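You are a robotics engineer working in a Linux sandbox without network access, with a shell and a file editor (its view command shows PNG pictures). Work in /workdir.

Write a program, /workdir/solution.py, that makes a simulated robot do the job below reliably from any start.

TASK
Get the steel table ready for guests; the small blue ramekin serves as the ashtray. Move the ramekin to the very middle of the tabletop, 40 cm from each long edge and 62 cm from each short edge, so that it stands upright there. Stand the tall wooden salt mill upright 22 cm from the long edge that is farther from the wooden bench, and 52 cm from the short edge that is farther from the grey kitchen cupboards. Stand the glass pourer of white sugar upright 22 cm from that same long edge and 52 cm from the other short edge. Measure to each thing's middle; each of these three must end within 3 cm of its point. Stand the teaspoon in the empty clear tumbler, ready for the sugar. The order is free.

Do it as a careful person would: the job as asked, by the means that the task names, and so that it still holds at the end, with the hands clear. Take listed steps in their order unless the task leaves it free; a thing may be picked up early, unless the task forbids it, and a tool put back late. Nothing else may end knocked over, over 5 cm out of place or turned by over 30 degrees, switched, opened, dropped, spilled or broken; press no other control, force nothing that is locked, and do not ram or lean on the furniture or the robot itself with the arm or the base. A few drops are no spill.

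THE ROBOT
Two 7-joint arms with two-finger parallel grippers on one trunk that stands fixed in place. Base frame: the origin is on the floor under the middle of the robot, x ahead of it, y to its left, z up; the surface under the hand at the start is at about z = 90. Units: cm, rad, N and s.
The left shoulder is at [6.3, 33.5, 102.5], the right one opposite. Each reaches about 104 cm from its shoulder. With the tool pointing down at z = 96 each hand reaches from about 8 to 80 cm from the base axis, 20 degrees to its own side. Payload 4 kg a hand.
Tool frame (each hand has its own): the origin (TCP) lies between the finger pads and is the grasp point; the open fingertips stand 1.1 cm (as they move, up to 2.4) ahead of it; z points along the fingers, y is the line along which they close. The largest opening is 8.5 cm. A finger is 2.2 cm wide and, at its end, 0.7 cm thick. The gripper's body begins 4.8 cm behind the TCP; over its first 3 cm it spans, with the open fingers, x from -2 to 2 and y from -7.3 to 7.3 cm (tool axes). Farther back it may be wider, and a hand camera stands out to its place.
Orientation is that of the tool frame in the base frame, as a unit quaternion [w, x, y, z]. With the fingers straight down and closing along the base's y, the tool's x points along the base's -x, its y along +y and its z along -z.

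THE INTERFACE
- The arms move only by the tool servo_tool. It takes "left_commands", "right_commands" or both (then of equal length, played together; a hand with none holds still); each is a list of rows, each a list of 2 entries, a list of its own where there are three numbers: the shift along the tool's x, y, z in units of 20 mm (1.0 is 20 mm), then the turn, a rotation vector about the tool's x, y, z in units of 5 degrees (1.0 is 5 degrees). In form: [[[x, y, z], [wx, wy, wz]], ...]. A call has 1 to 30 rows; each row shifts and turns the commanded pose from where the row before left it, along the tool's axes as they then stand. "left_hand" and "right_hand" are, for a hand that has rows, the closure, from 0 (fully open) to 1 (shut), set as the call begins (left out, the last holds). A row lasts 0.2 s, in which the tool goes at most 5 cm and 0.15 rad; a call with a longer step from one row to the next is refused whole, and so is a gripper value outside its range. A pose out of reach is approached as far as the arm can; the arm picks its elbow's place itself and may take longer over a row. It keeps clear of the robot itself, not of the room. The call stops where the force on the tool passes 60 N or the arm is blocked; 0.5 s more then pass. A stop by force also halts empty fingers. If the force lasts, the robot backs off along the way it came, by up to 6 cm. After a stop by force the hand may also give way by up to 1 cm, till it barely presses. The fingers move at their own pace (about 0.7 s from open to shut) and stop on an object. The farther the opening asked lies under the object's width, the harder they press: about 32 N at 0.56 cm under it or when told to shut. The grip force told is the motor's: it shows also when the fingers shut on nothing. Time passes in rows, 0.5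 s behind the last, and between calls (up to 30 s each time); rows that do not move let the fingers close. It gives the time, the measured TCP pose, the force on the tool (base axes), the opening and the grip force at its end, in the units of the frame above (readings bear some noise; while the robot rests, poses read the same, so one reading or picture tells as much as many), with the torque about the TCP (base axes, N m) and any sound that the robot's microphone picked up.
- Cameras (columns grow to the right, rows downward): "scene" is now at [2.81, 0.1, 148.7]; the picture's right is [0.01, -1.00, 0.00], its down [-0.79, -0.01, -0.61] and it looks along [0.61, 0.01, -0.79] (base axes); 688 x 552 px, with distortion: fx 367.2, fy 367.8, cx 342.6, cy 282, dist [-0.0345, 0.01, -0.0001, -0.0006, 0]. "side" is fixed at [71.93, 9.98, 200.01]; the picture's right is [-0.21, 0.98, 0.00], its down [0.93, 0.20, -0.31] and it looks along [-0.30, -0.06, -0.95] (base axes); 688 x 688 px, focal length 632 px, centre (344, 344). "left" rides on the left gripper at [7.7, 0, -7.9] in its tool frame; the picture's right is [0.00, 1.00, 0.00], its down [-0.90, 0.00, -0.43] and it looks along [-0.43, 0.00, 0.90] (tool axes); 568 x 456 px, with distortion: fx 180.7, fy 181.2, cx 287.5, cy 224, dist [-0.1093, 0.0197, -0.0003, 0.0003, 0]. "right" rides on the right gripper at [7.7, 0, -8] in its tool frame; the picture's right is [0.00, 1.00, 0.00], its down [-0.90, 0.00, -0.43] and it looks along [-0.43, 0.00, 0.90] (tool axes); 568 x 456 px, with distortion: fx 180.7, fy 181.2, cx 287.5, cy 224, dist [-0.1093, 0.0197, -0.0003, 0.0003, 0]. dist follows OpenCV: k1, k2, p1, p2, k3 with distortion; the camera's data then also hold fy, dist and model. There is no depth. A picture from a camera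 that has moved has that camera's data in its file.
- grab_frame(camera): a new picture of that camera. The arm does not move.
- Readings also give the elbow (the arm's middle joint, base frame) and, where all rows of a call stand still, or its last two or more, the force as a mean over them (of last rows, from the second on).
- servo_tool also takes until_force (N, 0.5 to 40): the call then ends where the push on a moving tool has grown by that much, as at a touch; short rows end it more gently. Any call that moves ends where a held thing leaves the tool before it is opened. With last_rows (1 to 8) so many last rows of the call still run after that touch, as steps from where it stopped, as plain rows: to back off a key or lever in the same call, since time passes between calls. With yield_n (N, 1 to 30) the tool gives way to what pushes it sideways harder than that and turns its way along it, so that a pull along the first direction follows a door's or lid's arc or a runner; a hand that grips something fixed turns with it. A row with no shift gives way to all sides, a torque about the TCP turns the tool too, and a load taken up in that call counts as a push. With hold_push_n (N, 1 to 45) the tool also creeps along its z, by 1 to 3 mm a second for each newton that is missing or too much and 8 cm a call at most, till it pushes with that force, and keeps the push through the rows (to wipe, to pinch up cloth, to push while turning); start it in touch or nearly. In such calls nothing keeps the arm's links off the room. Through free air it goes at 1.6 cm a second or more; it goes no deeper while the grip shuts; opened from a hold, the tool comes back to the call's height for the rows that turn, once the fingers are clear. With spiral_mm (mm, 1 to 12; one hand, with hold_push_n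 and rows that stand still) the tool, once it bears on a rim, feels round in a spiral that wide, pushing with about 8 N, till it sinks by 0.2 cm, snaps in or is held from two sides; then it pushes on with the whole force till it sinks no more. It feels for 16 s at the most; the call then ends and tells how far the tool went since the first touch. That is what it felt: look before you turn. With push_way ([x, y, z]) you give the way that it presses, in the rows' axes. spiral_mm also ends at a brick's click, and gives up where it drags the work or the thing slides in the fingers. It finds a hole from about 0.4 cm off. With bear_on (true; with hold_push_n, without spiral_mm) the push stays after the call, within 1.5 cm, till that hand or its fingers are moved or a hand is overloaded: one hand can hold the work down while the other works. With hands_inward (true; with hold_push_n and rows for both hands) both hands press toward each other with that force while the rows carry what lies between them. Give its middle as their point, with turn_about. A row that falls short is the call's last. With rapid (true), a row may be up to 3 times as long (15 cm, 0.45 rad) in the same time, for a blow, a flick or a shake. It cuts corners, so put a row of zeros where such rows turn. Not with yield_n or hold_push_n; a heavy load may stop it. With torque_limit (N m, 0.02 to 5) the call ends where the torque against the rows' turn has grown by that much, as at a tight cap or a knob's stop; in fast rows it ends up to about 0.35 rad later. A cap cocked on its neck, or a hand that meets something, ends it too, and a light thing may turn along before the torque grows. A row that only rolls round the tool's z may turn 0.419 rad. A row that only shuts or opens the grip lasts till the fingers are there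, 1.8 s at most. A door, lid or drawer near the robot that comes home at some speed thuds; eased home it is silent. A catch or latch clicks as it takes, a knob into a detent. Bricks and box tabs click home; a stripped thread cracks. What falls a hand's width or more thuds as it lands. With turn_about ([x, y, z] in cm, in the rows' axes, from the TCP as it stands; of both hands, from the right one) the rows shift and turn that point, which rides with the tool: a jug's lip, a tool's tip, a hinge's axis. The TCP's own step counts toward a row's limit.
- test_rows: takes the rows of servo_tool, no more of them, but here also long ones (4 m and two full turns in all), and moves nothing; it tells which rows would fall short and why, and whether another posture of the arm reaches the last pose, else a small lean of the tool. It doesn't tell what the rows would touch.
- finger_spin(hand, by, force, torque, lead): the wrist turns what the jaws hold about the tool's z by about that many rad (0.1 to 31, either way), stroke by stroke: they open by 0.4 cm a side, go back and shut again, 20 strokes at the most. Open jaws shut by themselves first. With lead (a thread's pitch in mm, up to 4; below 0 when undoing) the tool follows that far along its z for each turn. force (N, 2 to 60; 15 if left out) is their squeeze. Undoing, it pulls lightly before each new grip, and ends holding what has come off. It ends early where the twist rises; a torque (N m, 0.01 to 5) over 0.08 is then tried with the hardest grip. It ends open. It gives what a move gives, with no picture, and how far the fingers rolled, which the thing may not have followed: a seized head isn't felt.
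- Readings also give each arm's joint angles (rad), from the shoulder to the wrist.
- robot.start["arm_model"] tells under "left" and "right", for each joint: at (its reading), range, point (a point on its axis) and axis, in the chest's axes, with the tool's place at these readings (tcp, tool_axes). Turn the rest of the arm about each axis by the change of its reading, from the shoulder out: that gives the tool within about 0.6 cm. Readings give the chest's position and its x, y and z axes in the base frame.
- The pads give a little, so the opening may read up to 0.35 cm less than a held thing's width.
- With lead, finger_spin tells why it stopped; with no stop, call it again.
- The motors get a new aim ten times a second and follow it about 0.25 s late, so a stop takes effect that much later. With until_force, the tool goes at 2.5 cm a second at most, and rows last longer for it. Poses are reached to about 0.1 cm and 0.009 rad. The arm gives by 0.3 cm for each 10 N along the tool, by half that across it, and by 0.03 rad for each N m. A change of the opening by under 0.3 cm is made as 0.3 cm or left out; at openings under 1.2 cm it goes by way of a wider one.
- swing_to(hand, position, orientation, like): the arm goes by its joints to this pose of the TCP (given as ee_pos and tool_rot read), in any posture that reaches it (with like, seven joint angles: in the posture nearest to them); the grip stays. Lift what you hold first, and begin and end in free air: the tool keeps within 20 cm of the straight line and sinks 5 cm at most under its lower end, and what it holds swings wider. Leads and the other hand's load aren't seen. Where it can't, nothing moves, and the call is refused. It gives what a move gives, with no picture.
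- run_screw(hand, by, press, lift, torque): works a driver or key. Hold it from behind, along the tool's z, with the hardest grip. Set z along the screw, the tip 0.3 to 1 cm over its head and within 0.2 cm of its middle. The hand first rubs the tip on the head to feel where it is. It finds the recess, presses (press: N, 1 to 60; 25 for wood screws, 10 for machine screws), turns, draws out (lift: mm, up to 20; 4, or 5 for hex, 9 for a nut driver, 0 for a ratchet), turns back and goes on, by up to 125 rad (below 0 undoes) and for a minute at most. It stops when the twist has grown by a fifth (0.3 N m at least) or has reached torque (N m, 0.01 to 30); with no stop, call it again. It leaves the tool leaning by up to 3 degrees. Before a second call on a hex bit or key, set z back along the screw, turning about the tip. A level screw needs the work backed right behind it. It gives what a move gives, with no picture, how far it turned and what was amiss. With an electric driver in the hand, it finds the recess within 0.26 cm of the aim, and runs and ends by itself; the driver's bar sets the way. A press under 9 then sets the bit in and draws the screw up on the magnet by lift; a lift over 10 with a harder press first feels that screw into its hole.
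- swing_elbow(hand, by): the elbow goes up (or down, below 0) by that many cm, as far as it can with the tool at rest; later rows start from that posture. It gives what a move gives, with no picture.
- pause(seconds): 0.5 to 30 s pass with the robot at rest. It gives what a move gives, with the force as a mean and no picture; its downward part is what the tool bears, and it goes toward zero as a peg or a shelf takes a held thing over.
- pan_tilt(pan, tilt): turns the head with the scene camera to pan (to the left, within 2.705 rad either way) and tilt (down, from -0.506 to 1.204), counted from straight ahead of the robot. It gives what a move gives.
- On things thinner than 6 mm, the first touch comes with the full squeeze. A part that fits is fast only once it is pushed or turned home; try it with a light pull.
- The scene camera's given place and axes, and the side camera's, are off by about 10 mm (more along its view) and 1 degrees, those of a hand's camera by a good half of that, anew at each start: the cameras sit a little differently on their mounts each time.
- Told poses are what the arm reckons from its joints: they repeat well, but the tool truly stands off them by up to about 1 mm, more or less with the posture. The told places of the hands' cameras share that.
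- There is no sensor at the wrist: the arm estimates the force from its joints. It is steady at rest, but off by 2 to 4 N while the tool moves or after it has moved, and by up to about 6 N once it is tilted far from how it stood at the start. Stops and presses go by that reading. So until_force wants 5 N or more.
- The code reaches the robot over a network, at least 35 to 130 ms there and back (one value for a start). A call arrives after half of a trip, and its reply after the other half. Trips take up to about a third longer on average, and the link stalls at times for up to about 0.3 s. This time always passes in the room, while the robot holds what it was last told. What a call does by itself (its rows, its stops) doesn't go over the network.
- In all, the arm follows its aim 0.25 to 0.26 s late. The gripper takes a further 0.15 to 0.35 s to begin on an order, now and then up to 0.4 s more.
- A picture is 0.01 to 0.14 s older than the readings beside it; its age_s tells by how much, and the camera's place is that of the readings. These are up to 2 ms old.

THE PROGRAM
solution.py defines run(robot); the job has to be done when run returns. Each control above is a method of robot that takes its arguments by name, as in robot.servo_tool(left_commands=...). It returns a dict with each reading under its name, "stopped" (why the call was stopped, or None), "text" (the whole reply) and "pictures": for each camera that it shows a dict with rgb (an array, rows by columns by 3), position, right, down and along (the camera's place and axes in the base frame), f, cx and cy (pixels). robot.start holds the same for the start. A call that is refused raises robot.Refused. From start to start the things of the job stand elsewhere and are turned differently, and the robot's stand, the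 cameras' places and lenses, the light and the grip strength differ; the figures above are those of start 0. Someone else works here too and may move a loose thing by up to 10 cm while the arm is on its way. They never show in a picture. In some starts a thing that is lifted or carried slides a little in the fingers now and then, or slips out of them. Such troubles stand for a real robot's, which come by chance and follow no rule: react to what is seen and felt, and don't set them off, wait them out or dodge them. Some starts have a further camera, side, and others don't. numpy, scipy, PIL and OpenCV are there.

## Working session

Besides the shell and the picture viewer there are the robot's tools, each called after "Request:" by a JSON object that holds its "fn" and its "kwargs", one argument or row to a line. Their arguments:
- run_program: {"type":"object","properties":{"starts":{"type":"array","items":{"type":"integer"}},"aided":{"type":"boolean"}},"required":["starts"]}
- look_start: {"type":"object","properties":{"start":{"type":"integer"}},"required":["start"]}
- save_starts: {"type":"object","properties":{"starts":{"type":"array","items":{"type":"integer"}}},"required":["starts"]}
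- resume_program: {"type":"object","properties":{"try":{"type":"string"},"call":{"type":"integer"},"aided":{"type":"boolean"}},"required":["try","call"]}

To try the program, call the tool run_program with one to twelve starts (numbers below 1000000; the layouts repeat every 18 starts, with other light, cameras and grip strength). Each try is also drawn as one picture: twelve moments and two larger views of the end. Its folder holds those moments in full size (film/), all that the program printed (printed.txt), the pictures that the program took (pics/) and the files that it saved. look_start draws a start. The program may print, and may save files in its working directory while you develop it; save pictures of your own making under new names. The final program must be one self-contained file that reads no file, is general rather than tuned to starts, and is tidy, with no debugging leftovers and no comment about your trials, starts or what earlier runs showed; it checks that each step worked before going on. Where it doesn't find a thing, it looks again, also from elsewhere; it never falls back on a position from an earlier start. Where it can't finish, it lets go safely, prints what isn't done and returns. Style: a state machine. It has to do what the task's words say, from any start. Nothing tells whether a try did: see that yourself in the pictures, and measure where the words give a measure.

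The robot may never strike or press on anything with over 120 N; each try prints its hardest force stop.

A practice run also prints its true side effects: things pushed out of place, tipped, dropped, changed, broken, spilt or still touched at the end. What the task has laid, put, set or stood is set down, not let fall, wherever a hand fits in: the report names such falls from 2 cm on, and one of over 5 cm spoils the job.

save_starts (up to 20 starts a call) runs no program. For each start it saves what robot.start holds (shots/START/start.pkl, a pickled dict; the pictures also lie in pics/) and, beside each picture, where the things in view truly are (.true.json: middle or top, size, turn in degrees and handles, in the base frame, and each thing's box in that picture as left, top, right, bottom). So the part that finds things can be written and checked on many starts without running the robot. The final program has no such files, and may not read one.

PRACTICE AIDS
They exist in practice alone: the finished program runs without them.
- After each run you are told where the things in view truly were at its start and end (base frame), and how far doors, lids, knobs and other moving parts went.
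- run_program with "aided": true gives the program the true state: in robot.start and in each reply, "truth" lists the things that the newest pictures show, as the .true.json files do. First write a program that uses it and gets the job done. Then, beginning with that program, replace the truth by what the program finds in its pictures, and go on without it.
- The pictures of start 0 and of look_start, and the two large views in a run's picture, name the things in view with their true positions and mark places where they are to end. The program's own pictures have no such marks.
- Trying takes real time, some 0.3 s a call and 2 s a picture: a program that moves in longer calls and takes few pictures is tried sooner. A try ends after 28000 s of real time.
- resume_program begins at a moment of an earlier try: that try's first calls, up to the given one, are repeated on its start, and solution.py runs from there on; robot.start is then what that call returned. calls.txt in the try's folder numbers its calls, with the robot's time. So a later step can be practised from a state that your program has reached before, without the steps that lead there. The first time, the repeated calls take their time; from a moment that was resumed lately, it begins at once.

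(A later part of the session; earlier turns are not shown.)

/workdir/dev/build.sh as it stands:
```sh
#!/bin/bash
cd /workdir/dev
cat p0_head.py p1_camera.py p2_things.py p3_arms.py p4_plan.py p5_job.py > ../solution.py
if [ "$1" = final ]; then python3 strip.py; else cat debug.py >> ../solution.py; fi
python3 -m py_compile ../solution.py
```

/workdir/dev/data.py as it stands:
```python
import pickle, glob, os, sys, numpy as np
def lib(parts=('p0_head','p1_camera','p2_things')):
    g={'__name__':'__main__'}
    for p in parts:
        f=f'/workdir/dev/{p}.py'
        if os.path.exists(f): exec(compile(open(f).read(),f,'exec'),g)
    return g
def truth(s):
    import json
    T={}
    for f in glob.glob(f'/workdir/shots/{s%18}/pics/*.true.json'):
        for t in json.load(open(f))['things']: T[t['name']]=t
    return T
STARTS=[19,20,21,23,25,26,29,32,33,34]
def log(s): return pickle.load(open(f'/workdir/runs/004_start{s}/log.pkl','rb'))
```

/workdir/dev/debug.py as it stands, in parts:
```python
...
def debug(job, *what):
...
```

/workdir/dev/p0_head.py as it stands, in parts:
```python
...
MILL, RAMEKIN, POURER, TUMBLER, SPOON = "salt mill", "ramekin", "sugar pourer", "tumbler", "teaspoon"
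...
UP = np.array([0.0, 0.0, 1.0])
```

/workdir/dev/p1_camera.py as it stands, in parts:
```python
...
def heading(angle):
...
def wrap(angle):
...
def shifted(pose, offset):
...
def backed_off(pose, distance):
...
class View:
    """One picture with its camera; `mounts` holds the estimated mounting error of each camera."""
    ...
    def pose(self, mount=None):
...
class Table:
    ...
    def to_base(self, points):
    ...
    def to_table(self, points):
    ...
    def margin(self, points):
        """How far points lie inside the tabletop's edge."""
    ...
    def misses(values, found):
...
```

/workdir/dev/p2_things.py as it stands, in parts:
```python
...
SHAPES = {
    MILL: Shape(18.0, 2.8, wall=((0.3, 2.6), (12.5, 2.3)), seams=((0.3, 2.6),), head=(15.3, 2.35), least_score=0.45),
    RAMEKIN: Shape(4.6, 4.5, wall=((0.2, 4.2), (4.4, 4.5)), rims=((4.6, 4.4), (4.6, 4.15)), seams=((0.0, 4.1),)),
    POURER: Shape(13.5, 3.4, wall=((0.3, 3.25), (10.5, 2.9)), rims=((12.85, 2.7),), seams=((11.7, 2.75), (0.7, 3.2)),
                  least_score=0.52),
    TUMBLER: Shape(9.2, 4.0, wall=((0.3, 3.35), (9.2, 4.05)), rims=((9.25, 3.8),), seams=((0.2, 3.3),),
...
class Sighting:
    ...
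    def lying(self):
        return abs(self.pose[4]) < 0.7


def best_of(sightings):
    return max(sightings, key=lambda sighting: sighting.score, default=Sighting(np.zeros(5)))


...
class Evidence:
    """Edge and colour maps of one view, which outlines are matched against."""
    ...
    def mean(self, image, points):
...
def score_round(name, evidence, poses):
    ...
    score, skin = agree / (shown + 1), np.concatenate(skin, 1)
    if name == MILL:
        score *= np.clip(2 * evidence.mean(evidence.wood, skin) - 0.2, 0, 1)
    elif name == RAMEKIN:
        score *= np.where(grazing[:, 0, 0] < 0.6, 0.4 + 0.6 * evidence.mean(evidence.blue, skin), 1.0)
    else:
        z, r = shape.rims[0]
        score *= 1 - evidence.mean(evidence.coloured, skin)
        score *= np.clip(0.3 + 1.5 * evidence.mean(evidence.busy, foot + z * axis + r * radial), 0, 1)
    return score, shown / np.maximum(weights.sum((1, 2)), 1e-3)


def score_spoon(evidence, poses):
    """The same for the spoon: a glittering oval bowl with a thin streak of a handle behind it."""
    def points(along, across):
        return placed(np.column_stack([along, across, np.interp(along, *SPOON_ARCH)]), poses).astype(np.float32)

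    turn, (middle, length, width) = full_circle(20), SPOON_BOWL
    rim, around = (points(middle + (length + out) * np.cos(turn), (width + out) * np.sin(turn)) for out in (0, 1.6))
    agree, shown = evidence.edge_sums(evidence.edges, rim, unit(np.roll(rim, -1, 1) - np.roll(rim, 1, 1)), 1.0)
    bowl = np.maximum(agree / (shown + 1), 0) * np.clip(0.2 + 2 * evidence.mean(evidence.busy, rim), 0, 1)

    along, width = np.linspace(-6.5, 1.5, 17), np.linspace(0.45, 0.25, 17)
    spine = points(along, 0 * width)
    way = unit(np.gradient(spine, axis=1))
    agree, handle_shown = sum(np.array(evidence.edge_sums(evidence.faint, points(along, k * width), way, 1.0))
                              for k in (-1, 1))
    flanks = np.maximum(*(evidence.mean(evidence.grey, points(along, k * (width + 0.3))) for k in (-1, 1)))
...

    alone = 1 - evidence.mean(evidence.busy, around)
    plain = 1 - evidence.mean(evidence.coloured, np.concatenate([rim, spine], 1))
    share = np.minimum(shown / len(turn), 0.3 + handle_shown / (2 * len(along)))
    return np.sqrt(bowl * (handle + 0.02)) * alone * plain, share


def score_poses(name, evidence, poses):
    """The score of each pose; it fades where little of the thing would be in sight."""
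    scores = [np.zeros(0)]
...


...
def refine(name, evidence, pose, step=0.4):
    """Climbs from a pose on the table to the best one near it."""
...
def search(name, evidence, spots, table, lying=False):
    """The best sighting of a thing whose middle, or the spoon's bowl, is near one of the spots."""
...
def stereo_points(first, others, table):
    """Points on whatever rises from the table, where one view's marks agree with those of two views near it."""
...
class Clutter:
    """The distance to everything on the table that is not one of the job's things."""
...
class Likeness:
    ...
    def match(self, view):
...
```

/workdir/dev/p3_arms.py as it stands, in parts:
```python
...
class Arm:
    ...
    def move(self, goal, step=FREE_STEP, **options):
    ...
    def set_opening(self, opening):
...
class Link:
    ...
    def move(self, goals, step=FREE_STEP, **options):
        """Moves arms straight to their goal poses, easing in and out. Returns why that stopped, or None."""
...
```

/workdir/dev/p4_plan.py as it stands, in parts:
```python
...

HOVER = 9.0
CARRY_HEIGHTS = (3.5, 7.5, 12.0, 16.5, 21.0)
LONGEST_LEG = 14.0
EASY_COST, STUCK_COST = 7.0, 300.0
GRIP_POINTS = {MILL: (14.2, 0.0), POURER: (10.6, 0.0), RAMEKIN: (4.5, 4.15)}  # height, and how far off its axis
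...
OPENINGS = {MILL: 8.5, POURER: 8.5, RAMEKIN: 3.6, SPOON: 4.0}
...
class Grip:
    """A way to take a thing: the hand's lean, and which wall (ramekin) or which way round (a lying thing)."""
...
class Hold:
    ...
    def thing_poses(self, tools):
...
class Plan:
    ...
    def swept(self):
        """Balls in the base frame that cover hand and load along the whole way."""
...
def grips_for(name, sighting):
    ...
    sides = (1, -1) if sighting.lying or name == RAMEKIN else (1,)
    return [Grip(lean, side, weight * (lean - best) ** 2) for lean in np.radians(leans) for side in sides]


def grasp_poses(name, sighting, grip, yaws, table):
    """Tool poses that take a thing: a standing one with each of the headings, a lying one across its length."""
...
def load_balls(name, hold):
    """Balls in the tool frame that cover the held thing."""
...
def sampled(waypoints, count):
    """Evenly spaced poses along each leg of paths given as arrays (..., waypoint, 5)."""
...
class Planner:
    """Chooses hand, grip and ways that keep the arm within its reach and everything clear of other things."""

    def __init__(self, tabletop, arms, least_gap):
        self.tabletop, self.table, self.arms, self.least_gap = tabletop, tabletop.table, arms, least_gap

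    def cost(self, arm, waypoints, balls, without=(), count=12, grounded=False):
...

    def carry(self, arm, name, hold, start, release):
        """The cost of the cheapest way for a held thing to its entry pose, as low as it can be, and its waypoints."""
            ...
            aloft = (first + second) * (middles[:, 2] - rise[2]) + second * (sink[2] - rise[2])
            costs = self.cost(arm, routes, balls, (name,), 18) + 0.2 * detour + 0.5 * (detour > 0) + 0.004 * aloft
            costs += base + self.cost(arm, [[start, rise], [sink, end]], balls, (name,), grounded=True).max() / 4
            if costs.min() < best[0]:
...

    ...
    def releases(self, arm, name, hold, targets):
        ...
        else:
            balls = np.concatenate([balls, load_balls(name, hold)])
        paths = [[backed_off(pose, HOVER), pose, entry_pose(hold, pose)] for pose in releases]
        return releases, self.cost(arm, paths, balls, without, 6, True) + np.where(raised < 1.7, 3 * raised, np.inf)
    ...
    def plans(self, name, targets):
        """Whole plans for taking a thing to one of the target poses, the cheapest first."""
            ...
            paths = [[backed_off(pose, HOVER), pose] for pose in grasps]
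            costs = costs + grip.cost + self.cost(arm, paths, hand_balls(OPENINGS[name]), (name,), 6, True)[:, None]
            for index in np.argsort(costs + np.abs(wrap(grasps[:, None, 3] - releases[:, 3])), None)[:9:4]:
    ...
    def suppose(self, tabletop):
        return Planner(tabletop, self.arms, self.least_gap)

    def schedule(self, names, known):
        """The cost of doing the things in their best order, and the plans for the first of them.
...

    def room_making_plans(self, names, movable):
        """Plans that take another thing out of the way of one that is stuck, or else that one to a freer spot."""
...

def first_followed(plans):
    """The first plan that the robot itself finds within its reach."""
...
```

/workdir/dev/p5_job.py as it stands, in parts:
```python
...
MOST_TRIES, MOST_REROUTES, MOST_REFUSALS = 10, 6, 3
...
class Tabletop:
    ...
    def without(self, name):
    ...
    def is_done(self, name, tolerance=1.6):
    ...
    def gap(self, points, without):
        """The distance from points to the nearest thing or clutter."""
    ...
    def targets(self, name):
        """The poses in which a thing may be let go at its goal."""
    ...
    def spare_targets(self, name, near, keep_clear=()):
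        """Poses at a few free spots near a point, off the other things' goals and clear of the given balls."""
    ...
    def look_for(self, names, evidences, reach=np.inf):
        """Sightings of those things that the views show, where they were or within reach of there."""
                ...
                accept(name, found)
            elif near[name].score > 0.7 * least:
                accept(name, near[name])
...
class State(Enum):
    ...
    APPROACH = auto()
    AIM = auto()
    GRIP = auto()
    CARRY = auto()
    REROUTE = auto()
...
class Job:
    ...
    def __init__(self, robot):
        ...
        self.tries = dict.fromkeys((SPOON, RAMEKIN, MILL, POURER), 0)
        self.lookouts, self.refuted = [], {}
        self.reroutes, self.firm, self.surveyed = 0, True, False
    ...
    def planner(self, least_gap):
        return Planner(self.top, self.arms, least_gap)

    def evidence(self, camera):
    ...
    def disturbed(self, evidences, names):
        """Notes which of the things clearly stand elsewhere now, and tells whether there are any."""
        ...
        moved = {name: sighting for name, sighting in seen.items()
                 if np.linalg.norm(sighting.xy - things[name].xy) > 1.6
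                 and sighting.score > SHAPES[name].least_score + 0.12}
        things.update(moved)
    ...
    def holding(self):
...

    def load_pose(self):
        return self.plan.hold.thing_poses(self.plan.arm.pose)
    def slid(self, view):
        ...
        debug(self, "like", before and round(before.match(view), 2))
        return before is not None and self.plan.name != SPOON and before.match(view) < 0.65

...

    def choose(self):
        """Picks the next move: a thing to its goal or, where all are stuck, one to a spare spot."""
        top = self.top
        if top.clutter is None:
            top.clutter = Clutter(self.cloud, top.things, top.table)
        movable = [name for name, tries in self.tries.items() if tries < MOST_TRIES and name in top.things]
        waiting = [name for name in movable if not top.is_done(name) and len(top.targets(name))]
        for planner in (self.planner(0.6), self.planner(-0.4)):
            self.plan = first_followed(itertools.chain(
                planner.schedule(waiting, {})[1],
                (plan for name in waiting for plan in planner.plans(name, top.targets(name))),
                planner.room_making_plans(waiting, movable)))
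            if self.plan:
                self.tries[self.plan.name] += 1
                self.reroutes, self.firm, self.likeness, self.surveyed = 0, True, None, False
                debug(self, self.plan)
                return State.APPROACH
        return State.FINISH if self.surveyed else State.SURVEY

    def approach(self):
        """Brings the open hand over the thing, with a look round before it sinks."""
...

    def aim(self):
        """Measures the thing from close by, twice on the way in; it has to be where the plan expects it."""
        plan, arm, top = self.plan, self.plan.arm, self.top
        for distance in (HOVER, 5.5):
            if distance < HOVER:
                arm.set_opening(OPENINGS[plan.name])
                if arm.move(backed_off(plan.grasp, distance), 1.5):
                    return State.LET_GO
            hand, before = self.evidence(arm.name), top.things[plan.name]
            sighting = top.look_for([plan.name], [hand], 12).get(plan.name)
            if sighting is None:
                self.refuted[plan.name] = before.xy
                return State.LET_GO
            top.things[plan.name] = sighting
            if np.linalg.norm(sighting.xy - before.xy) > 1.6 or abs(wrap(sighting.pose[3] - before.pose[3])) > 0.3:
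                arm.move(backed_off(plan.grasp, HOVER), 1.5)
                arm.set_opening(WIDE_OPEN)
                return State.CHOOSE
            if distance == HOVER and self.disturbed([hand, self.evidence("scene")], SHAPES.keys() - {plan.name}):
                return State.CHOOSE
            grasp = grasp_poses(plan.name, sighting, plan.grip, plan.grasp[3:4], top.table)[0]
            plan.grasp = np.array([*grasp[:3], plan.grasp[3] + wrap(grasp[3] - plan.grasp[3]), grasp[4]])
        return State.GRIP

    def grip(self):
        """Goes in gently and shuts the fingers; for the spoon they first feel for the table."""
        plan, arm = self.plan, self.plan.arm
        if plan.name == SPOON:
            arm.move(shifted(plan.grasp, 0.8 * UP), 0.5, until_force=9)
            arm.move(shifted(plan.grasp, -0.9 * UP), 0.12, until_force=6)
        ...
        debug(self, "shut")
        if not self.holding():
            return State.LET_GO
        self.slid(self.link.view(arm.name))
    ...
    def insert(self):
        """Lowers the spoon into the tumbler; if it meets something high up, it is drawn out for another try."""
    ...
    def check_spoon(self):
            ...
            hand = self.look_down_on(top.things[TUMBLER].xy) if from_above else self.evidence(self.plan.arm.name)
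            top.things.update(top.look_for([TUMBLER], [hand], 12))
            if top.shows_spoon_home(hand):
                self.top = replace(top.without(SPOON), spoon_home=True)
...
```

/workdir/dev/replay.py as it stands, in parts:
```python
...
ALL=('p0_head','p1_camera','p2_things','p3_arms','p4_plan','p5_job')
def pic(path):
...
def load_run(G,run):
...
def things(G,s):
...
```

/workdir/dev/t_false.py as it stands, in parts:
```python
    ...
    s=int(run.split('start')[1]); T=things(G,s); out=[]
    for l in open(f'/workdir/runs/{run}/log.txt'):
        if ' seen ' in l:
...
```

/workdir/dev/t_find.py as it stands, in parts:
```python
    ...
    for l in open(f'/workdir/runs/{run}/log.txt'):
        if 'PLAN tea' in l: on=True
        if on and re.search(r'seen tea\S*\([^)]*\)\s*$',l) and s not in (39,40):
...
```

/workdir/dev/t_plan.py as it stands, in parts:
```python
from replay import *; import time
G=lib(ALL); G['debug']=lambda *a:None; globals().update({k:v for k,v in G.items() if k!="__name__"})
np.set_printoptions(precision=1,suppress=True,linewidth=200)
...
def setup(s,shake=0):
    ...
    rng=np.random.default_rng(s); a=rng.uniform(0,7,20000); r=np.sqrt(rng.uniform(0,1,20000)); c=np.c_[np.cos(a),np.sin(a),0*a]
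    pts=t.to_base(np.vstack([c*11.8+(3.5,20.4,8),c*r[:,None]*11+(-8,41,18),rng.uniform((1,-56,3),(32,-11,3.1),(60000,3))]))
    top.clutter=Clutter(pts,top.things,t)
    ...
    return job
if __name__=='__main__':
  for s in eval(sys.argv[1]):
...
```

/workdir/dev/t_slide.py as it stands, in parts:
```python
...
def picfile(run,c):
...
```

View /tmp/a.png

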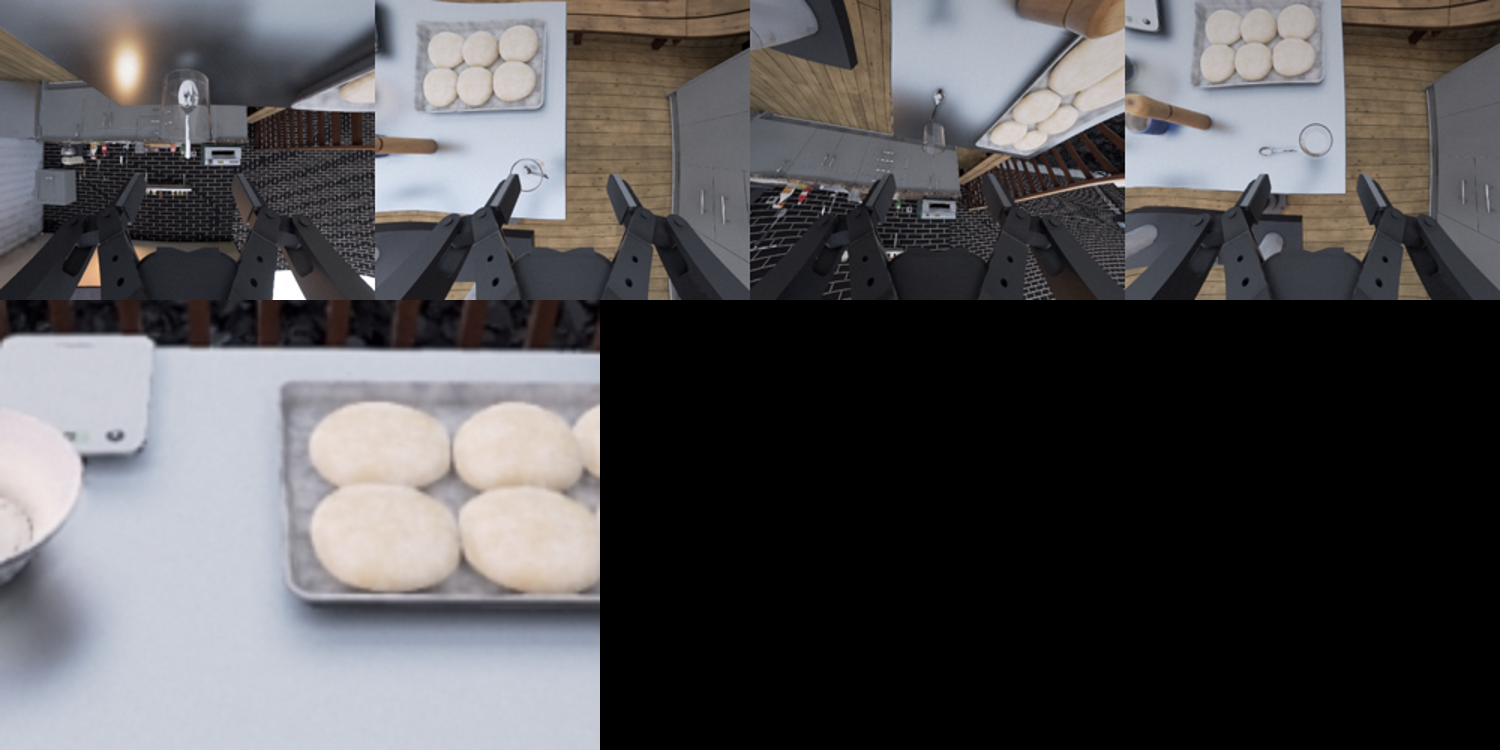

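```bash
cd /workdir/dev; cat > t_spoon.py <<'EOF'
from replay import *; from t_slide import picfile; import re,inspect
G=lib(ALL); G['debug']=lambda *a:None; globals().update({k:v for k,v in G.items() if k!='__name__'})
np.set_printoptions(precision=2,suppress=True,linewidth=250)
src=open('p2_things.py').read(); src=src[src.index('def score_spoon'):src.index('def score_poses')]
exec(re.sub(r'return np.sqrt\(bowl.*','return np.array([bowl,handle,alone,plain,share])[:,0]',src).replace('score_spoon','parts'),G)
def aims(run):
    s=int(run.split('start')[1]); fs,V,t,m=load_run(G,run); on=False; n=0
    for l in open(f'/workdir/runs/{run}/log.txt'):
        if 'PLAN tea' in l: on=' '.join(l.split()[4:9:2])
        if on and re.search(r'seen tea(None|\([^)]*\))\s*$',l):
            f=picfile(run,int(l.split()[1][1:])); yield s,on,l.split('seen')[1].strip(),t,Evidence(View(f.split('_')[-1][:-4],pic(f),m,(8.5,4.)[n]),t); n+=1
        if n==2: break
if __name__=='__main__':
  for run in sys.argv[1:]:
    for s,on,l,t,e in aims(run):
        p=things(G,s)[SPOON].pose
        g=best_of(refine(SPOON,e,shifted(p,np.array([dx,dy,0]))) for dx in (-.4,0,.4) for dy in (-.4,0,.4)); d=g.xy-p[:2]
        print(s,on,l,'%.2f'%g.score,G['parts'](e,g.pose[None]),np.array([d@heading(p[3])[:2],d@heading(p[3]+np.pi/2)[:2]]))
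EOF
python3 t_spoon.py 009_start{48..59}
```

```text
48 right 0 1 tea(35.5 8.6 166/0 s0.48) 0.48 [0.48 0.74 0.82 0.98 1.  ] [0.1  0.23]
48 right 0 1 tea(35.6 8.7 168/0 s0.47) 0.46 [0.48 0.81 0.8  0.92 1.  ] [0.16 0.19]
49 right 10 1 tea(37.0 1.9 45/0 s0.73) 0.73 [0.7  0.83 0.94 1.   1.  ] [-0.07  0.14]
49 right 10 1 tea(37.0 2.0 47/0 s0.78) 0.78 [0.72 0.9  0.95 1.   1.  ] [-0.03  0.11]
50 right 0 -1 tea(36.8 7.8 218/0 s0.38) 0.38 [0.53 0.48 0.74 0.99 1.  ] [0.56 0.07]
50 right 0 -1 teaNone 0.20 [0.51 0.5  0.77 0.5  0.85] [0.63 0.08]
51 right 10 1 tea(44.8 10.6 82/0 s0.68) 0.68 [0.59 0.87 0.94 1.   1.  ] [ 0.23 -0.17]
51 right 10 1 tea(44.9 10.4 82/0 s0.71) 0.72 [0.71 0.8  0.94 1.   1.  ] [ 0.03 -0.2 ]
52 right 10 -1 tea(45.0 -1.1 167/0 s0.65) 0.65 [0.62 0.81 0.91 1.   1.  ] [ 0.07 -0.08]
52 right 10 -1 tea(44.9 -1.1 166/0 s0.57) 0.57 [0.62 0.83 0.82 0.95 0.79] [ 0.12 -0.07]
53 right 0 1 tea(44.6 12.9 307/0 s0.52) 0.53 [0.45 0.72 0.92 1.   1.  ] [ 0.04 -0.03]
53 right 0 1 tea(44.6 12.9 306/0 s0.65) 0.66 [0.62 0.78 0.93 1.   1.  ] [-0.03 -0.04]
54 right 10 1 tea(39.6 5.8 310/0 s0.66) 0.66 [0.62 0.78 0.93 1.   1.  ] [0.49 0.05]
54 right 10 1 tea(39.6 5.9 309/0 s0.72) 0.72 [0.69 0.86 0.94 0.99 1.  ] [0.45 0.08]
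55 left 10 -1 tea(32.2 9.8 162/0 s0.50) 0.50 [0.5  0.83 0.77 1.   1.  ] [0.46 0.05]
55 left 10 -1 tea(32.2 9.8 168/0 s0.47) 0.41 [0.57 0.41 0.82 1.   0.75] [0.58 0.62]
56 right 10 1 tea(39.8 7.1 115/0 s0.60) 0.59 [0.57 0.9  0.82 1.   1.  ] [-0.03  0.07]
56 right 10 1 tea(39.9 7.3 113/0 s0.54) 0.55 [0.55 0.81 0.82 1.   1.  ] [-0.08 -0.07]
57 right 0 -1 tea(59.4 -5.5 169/0 s0.46) 0.46 [0.53 0.47 0.94 0.96 1.  ] [0.04 0.06]
57 right 0 -1 tea(59.4 -5.4 171/0 s0.51) 0.57 [0.6  0.71 0.86 1.   0.7 ] [ 0.09 -0.19]
58 right 10 1 tea(41.0 1.1 293/0 s0.62) 0.62 [0.53 0.82 0.93 1.   1.  ] [ 0.14 -0.06]
58 right 10 1 tea(41.0 0.9 295/0 s0.62) 0.64 [0.62 0.73 0.94 1.   1.  ] [ 0.12 -0.11]
59 right 10 1 tea(45.1 -11.8 309/0 s0.56) 0.56 [0.43 0.82 0.94 0.99 1.  ] [0.33 0.25]
59 right 10 1 tea(44.8 -11.4 309/0 s0.63) 0.62 [0.54 0.84 0.94 0.98 1.  ] [0.22 0.27]
```

```bash
cd /workdir/dev; cat > edit.py <<'EOF'
class F:
    def __init__(s,p): s.p='/workdir/dev/'+p; s.s=open(s.p).read()
    def rep(s,a,b):
        assert s.s.count(a)==1,(s.s.count(a),a); s.s=s.s.replace(a,b); open(s.p,'w').write(s.s)
    def between(s,a,b,new):
        i=s.s.index(a); j=s.s.index(b,i); s.s=s.s[:i]+new+s.s[j:]; open(s.p,'w').write(s.s)
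EOF
python3 - <<'EOF'
from edit import F
f=F('p2_things.py')
f.rep("plain = 1 - evidence.mean(evidence.coloured, np.concatenate([rim, spine], 1))\n","plain = 1 - evidence.mean(evidence.coloured, np.concatenate([rim, spine], 1)) ** 2\n")
f.rep('''foot + z * axis + r * radial), 0, 1)
''','''foot + z * axis + r * radial), 0, 1)
    if name == TUMBLER:  # seen edge on, its rim is like any straight line
        score *= np.clip(3 * (eye_height - shape.height) / eye_range, 0, 1)[:, 0, 0]
''')
f=F('p4_plan.py')
f.rep("EASY_COST, STUCK_COST = 7.0, 300.0","EASY_COST, STUCK_COST = 8.0, 300.0")
f.rep('''    return [Grip(lean, side, weight * (lean - best) ** 2) for lean in np.radians(leans) for side in sides]
''','''    poorer_view = 1.5 * sighting.lying
    return [Grip(lean, side, weight * (lean - best) ** 2 + poorer_view * (side < 0))
            for lean in np.radians(leans) for side in sides]
''')
f.rep("0.5 * (detour > 0) + 0.004 * aloft\n","0.5 * (detour > 0) + 0.006 * aloft\n            costs += 10 * self.drop_risk(name, hold.thing_poses(sampled(routes, 9))[..., :3])\n")
f.rep('''    def carry(self, arm,''','''    def drop_risk(self, name, ways):
        """The share of each way on which a thing that slipped would land on something or near the table's edge."""
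        below = ways * [1, 1, 0] + (self.table.z + 1.5) * UP
        room = np.minimum(self.table.margin(below), self.tabletop.gap(below, (name,)))
        return np.clip(1 - room / 6, 0, 1).mean(-1)

    def carry(self, arm,''')
f.rep('''            balls = np.concatenate([balls, load_balls(name, hold)])
        paths''','''            balls = np.concatenate([balls, load_balls(name, hold) - [0, 0, 0, 0.9]])  # a goal may be a snug one
        paths''')
f.rep('''    def __init__(self, tabletop, arms, least_gap):
        self.tabletop, self.table, self.arms, self.least_gap = tabletop, tabletop.table, arms, least_gap
''','''    def __init__(self, tabletop, arms, least_gap, misses):
        self.tabletop, self.table, self.arms = tabletop, tabletop.table, arms
        self.least_gap, self.misses = least_gap, misses
''')
f.rep("Planner(tabletop, self.arms, self.least_gap)","Planner(tabletop, self.arms, self.least_gap, self.misses)")
f.rep('''            costs = costs + grip.cost + self.cost''','''            costs += sum(5 * (miss.grip.side == grip.side) + 4 * (miss.grip.lean == grip.lean) + 2 * (miss.arm is arm)
                         for miss in self.misses if miss.name == name)
            costs = costs + grip.cost + self.cost''')
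f.between("    def room_making_plans(","def first_followed",'''    def proposals(self, names, movable):
        """Plans for the next move: a thing to its goal or else, where all are stuck, another out of the way."""
        top = self.tabletop
        yield from self.schedule(names, {})[1]
        for name in names:
            yield from self.plans(name, top.targets(name))
        for name, other in itertools.product(names, movable):
            freed = self.suppose(top.without(other)).plans(name, top.targets(name)) if other != name else []
            if freed:
                yield from self.plans(other, top.spare_targets(other, top.things[other].xy, freed[0].swept()))


''')
f=F('p5_job.py')
f.rep("elif near[name].score > 0.7 * least:","elif near[name].score > 0.6 * least:")
f.rep("self.lookouts, self.refuted = [], {}","self.lookouts, self.misses, self.refuted = [], [], {}")
f.rep("Planner(self.top, self.arms, least_gap)","Planner(self.top, self.arms, least_gap, self.misses)")
f.rep("before.match(view) < 0.65","before.match(view) < 0.6")
f.between("    def choose(self):","    def approach(",'''    def choose(self):
        """Picks the next move; a thing that can't get to its goal from where it is goes to a freer spot first."""
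        top = self.top
        if top.clutter is None:
            top.clutter = Clutter(self.cloud, top.things, top.table)
        movable = [name for name, tries in self.tries.items() if tries < MOST_TRIES and name in top.things]
        waiting = [name for name in movable if not top.is_done(name) and len(top.targets(name))]
        roomy, tight, front = self.planner(0.6), self.planner(-0.4), top.table.to_base([-28, 0, 0])[:2]
        self.plan = first_followed(itertools.chain(
            roomy.proposals(waiting, movable), tight.proposals(waiting, movable),
            (plan for name in waiting if np.linalg.norm(top.things[name].xy - front) > 10
             for plan in tight.plans(name, top.spare_targets(name, front)))))
        if self.plan is None:
            return State.FINISH if self.surveyed else State.SURVEY
        self.tries[self.plan.name] += 1
        self.reroutes, self.firm, self.likeness, self.surveyed = 0, True, None, False
        debug(self, self.plan)
        return State.APPROACH

''')
f.between("    def aim(self):","    def grip(",'''    def aim(self):
        """Measures the thing from close by and corrects the grasp; the other things have to be where they were."""
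        plan, arm, top = self.plan, self.plan.arm, self.top
        hand, expected = self.evidence(arm.name), top.things[plan.name]
        sighting = top.look_for([plan.name], [hand], 12).get(plan.name)
        if sighting is None:
            self.refuted[plan.name] = expected.xy
            self.misses.append(plan)
            return State.SURVEY
        top.things[plan.name] = sighting
        if self.disturbed([hand, self.evidence("scene")], SHAPES.keys() - {plan.name}) or sighting.differs(expected):
            return State.CHOOSE
        grasp = grasp_poses(plan.name, sighting, plan.grip, plan.grasp[3:4], top.table)[0]
        plan.grasp = np.array([*grasp[:3], plan.grasp[3] + wrap(grasp[3] - plan.grasp[3]), grasp[4]])
        return State.CLOSE_IN

    def close_in(self):
        """Brings the fingertips near the thing and looks whether it is still there."""
        plan, arm, top = self.plan, self.plan.arm, self.top
        arm.set_opening(OPENINGS[plan.name])
        if arm.move(backed_off(plan.grasp, LAST_LOOK), 1.5):
            return self.missed()
        sighting = top.look_for([plan.name], [self.evidence(arm.name)], 12).get(plan.name)
        if sighting is None or sighting.differs(top.things[plan.name], 1.1):
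            top.things[plan.name] = sighting or top.things[plan.name]
            return self.missed()
        return State.GRIP

''')
f.rep('''    def load_pose(self):''','''    def missed(self):
        """Notes that the grip didn't come off, so that the next one is chosen differently."""
        self.misses.append(self.plan)
        return State.LET_GO

    def load_pose(self):''')
f.rep("    AIM = auto()\n","    AIM = auto()\n    CLOSE_IN = auto()\n")
f.rep('''> 0.9:
            return State.LET_GO''','''> 0.9:
            return self.missed()''')
f.rep('''        if not self.holding():
            return State.LET_GO''','''        if not self.holding():
            return self.missed()''')
f.rep('''                 if np.linalg.norm(sighting.xy - things[name].xy) > 1.6
                 and sighting.score''','''                 if sighting.differs(things[name]) and sighting.score''')
f.rep("            top.things.update(top.look_for([TUMBLER], [hand], 12))\n","")
f=F('p4_plan.py'); f.rep("HOVER = 9.0\n","HOVER, LAST_LOOK = 9.0, 5.5  # from the grasp, back along the fingers\n")
f=F('p2_things.py'); f.rep('''        return abs(self.pose[4]) < 0.7
''','''        return abs(self.pose[4]) < 0.7

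    def differs(self, other, tolerance=1.6):
        turned = abs(wrap(self.pose[3] - other.pose[3])) if self.lying else 0
        return np.linalg.norm(self.xy - other.xy) > tolerance or turned > 0.3
''')
f=F('t_plan.py'); f.rep("rng.uniform((1,-56,3),(32,-11,3.1),(60000,3))","rng.uniform((-8,-57,2),(32,-6,3.1),(90000,3)),rng.uniform((0,-6,2),(1,-5,2.1),(900,3))")
EOF
./build.sh; time python3 t_plan.py "range(18)"; python3 t_spoon.py 009_start{48,50,55,57}
```

```text
0 tea r10/1 up19 c10 | ram l28/1 up7 c23 | sal r20/1 up4 c0 | sug l20/1 up4 c1  22
1 tea r10/1 up19 c11 | ram l12/-1 up7 c23 | sal r20/1 up4 c0 | sug l28/1 up4 c7  7
2 tea r10/1 up19 c9 | ram r28/1 up7 c23 | sal r20/1 up4 c0 | sug l36/1 up4 c15  7
3 ram r28/1 up7 c25 | sal r20/1 up4 c6 | tea r0/-1 up19 c14 | sug r20/1 up4 c1  8
4 tea r10/1 up19 c9 | ram l20/1 up7 c24 | sal l20/1 up4 c6 | sug l20/1 up4 c1  33
5 sug l20/1 up4 c1 | tea r10/1 up19 c11 | ram l28/1 up7 c25 | sal l28/1 up4 c1  32
6 tea r10/1 up19 c9 | sug l20/1 up4 c0 | ram r28/1 up7 c23 | sal l28/1 up4 c1  28
7 tea r10/1 up19 c11 | ram r20/1 up7 c23 | sal r20/1 up4 c0 | sug r28/1 up4 c1  16
8 tea r10/1 up19 c11 | ram l12/-1 up7 c23 | sal l20/1 up4 c8 | sug l20/1 up4 c1  24
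9 tea r10/1 up19 c10 | ram r28/1 up7 c23 | sal r20/1 up4 c0 | sug l20/1 up4 c2  19
10 tea r10/1 up19 c10 | ram r28/1 up7 c24 | sug l36/1 up4 c17 | sal l20/1 up4 c1  57
11 tea r10/1 up19 c15 | ram r20/1 up7 c23 | sal l20/1 up4 c0 | sug r20/1 up4 c1  26
12 sal r20/1 up4 c0 | tea r10/1 up19 c10 | ram r28/1 up7 c28 | sug l20/1 up4 c3  36
13 tea r10/1 up19 c10 | ram l28/1 up7 c23 | sal l20/1 up4 c0 | sug r28/1 up4 c1  24
14 tea r0/-1 up19 c11 | ram r28/1 up7 c24 | sal l20/1 up4 c0 | sug l28/1 up4 c8  24
15 sug r20/1 up4 c0 | ram r28/1 up7 c25 | sal r20/1 up4 c1 | tea r10/1 up19 c11  36
16 ram r28/1 up7 c23 | sal r20/1 up4 c7 | tea r0/1 up19 c11 | sug l20/1 up4 c1  24
17 tea r0/1 up19 c11 | ram r28/1 up7 c25 | sal r20/1 up4 c1 | sug l20/1 up4 c13  24
48 right 0 1 tea(35.5 8.6 166/0 s0.48) 0.50 [0.48 0.75 0.82 1.   1.  ] [0.16 0.19]
48 right 0 1 tea(35.6 8.7 168/0 s0.47) 0.50 [0.48 0.81 0.8  0.99 1.  ] [0.16 0.19]
50 right 0 -1 tea(36.8 7.8 218/0 s0.38) 0.38 [0.53 0.48 0.74 1.   1.  ] [0.56 0.07]
50 right 0 -1 teaNone 0.29 [0.51 0.5  0.77 0.75 0.85] [0.63 0.08]
55 left 10 -1 tea(32.2 9.8 162/0 s0.50) 0.50 [0.5  0.83 0.77 1.   1.  ] [0.46 0.05]
55 left 10 -1 tea(32.2 9.8 168/0 s0.47) 0.44 [0.56 0.5  0.83 0.99 0.84] [ 0.43 -0.01]
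57 right 0 -1 tea(59.4 -5.5 169/0 s0.46) 0.48 [0.53 0.47 0.94 1.   1.  ] [0.04 0.06]
57 right 0 -1 tea(59.4 -5.4 171/0 s0.51) 0.57 [0.6  0.71 0.86 1.   0.7 ] [ 0.09 -0.19]
real	7m30.882s
user	7m25.347s
sys	0m0.558s
```

```bash
cd /workdir/dev; grep -h "PLAN ramekin" ../runs/009_start*/log.txt ../runs/007_start*/log.txt | grep -E "release \[(6|7)" | sed -E 's/.*cost ([0-9.]+).*top ([0-9.]+).*/\1:\2/' | tr '\n' ' '; cat > /tmp/t7.py <<'EOF'
import sys; sys.path.insert(0,'/workdir/dev')
from replay import *
G=lib(ALL); G['debug']=lambda *a:None; globals().update(G)
for s in range(36,60):
    fs,V,t,m=load_run(G,f'00{7 if s<48 else 9}_start{s}')
    cloud=np.concatenate([stereo_points(V[k],[V[k+2],V[k+4]],t) for k in (4,5)])
    pickle.dump(([*t.middle[:2],t.yaw,t.z],cloud.astype(np.float32)),open(f'/workdir/dev/cloud{s}.pkl','wb'))
    q=t.to_table(cloud); a=q[(abs(q[:,0])<4)&(q[:,1]>-8)&(q[:,1]<0)]
    print(s,len(a),np.percentile(a[:,1],[50,95,99.5]).round(1),np.percentile(a[:,2],[50,95,99.5]).round(1))
EOF
python3 /tmp/t7.py
```

```text
25.8:3.5 35.8:3.5 11.2:3.5 14.3:3.5   72.4 #40 PLAN ramekin right lean 20 side 1 cost 14.8 grasp [67.42  3.3  97.99  0.78  0.35] release [67.3   3.27 94.42  0.79  0.35] legs 1 top -0.1  21.0:3.5 20.4:3.5 20.6:3.5 23.3:3.5 22.3:3.5 24.3:3.5 24.1:3.5 27.8:3.5 27.6:3.5 19.8:3.5 20.5:3.5 12.9:3.5 12.6:3.5 12.4:1.4 11.7:0.2 25.4:3.5 25.0:3.5 55.8:11.8 18.2:3.5 14.9:3.5 38.9:11.8 15.9:3.5 20.6:3.5 13.0:3.5 12.3:3.5 36 127 [-6.9 -5.  -4.4] [2.2 3.  3.7]
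37 204 [-7.4 -5.5 -4.9] [2.2 3.  3.8]
38 115 [-7.4 -5.4 -5.3] [2.2 3.  3. ]
39 177 [-7.5 -5.4 -5.2] [2.2 3.  3. ]
40 196 [-7.1 -5.4 -4.9] [1.5 3.  3. ]
41 246 [-7.  -5.3 -4.4] [2.2 3.  3.7]
42 155 [-7.5 -6.  -5.6] [2.2 3.  3.8]
43 39 [-7.6 -5.6 -5. ] [1.5 2.3 3. ]
44 199 [-7.1 -5.5 -5.1] [2.2 3.  3.8]
45 110 [-7.5 -5.8 -5. ] [3. 3. 3.]
46 230 [-7.5 -6.8 -5.8] [2.2 3.  3. ]
47 67 [-7.6 -5.3 -4.8] [2.2 3.  3.8]
48 96 [-7.6 -5.9 -5.6] [2.2 3.  3. ]
49 163 [-7.3 -4.9 -4.4] [2.2 3.8 3.9]
50 300 [-7.3 -5.  -3.9] [2.2 3.8 4.5]
51 62 [-7.2 -4.7 -4.5] [2.2 3.  3. ]
52 173 [-7.6 -5.8 -5.3] [1.5 3.  3. ]
53 150 [-7.5 -5.5 -5.1] [2.2 3.  3. ]
54 160 [-7.5 -5.9 -5.6] [2.2 3.  3. ]
55 210 [-7.2 -5.5 -4.3] [2.2 3.8 4.5]
56 146 [-7.5 -6.2 -5.7] [1.5 3.  3. ]
57 133 [-7.5 -6.1 -5.5] [2.2 3.  3. ]
58 89 [-6.6 -5.3 -5.1] [2.2 3.  3. ]
59 242 [-7.1 -5.5 -5. ] [2.2 3.  3. ]
```

```bash
cd /workdir && ls dev && wc -l dev/p*.py solution.py && cat dev/build.sh
```

```text
at.py
base.py
build.sh
cloud36.pkl
cloud37.pkl
cloud38.pkl
cloud39.pkl
cloud40.pkl
cloud41.pkl
cloud42.pkl
cloud43.pkl
cloud44.pkl
cloud45.pkl
cloud46.pkl
cloud47.pkl
cloud48.pkl
cloud49.pkl
cloud50.pkl
cloud51.pkl
cloud52.pkl
cloud53.pkl
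cloud54.pkl
cloud55.pkl
cloud56.pkl
cloud57.pkl
cloud58.pkl
cloud59.pkl
crop.py
data.py
debug.py
edit.py
held.py
old
p0_head.py
p1_camera.py
p2_things.py
p3_arms.py
p4_plan.py
p5_job.py
replay.py
t_aim.py
t_clut.py
t_edge.py
t_false.py
t_find.py
t_home.py
t_plan.py
t_prof.py
t_round.py
t_shape.py
t_slide.py
t_spoon.py
t_table.py
tail.py
    26 dev/p0_head.py
   279 dev/p1_camera.py
   349 dev/p2_things.py
   148 dev/p3_arms.py
   328 dev/p4_plan.py
   452 dev/p5_job.py
  1614 solution.py
  3196 total
#!/bin/bash
cd /workdir/dev
cat p0_head.py p1_camera.py p2_things.py p3_arms.py p4_plan.py p5_job.py > ../solution.py
if [ "$1" = final ]; then python3 strip.py; else cat debug.py >> ../solution.py; fi
python3 -m py_compile ../solution.py
```

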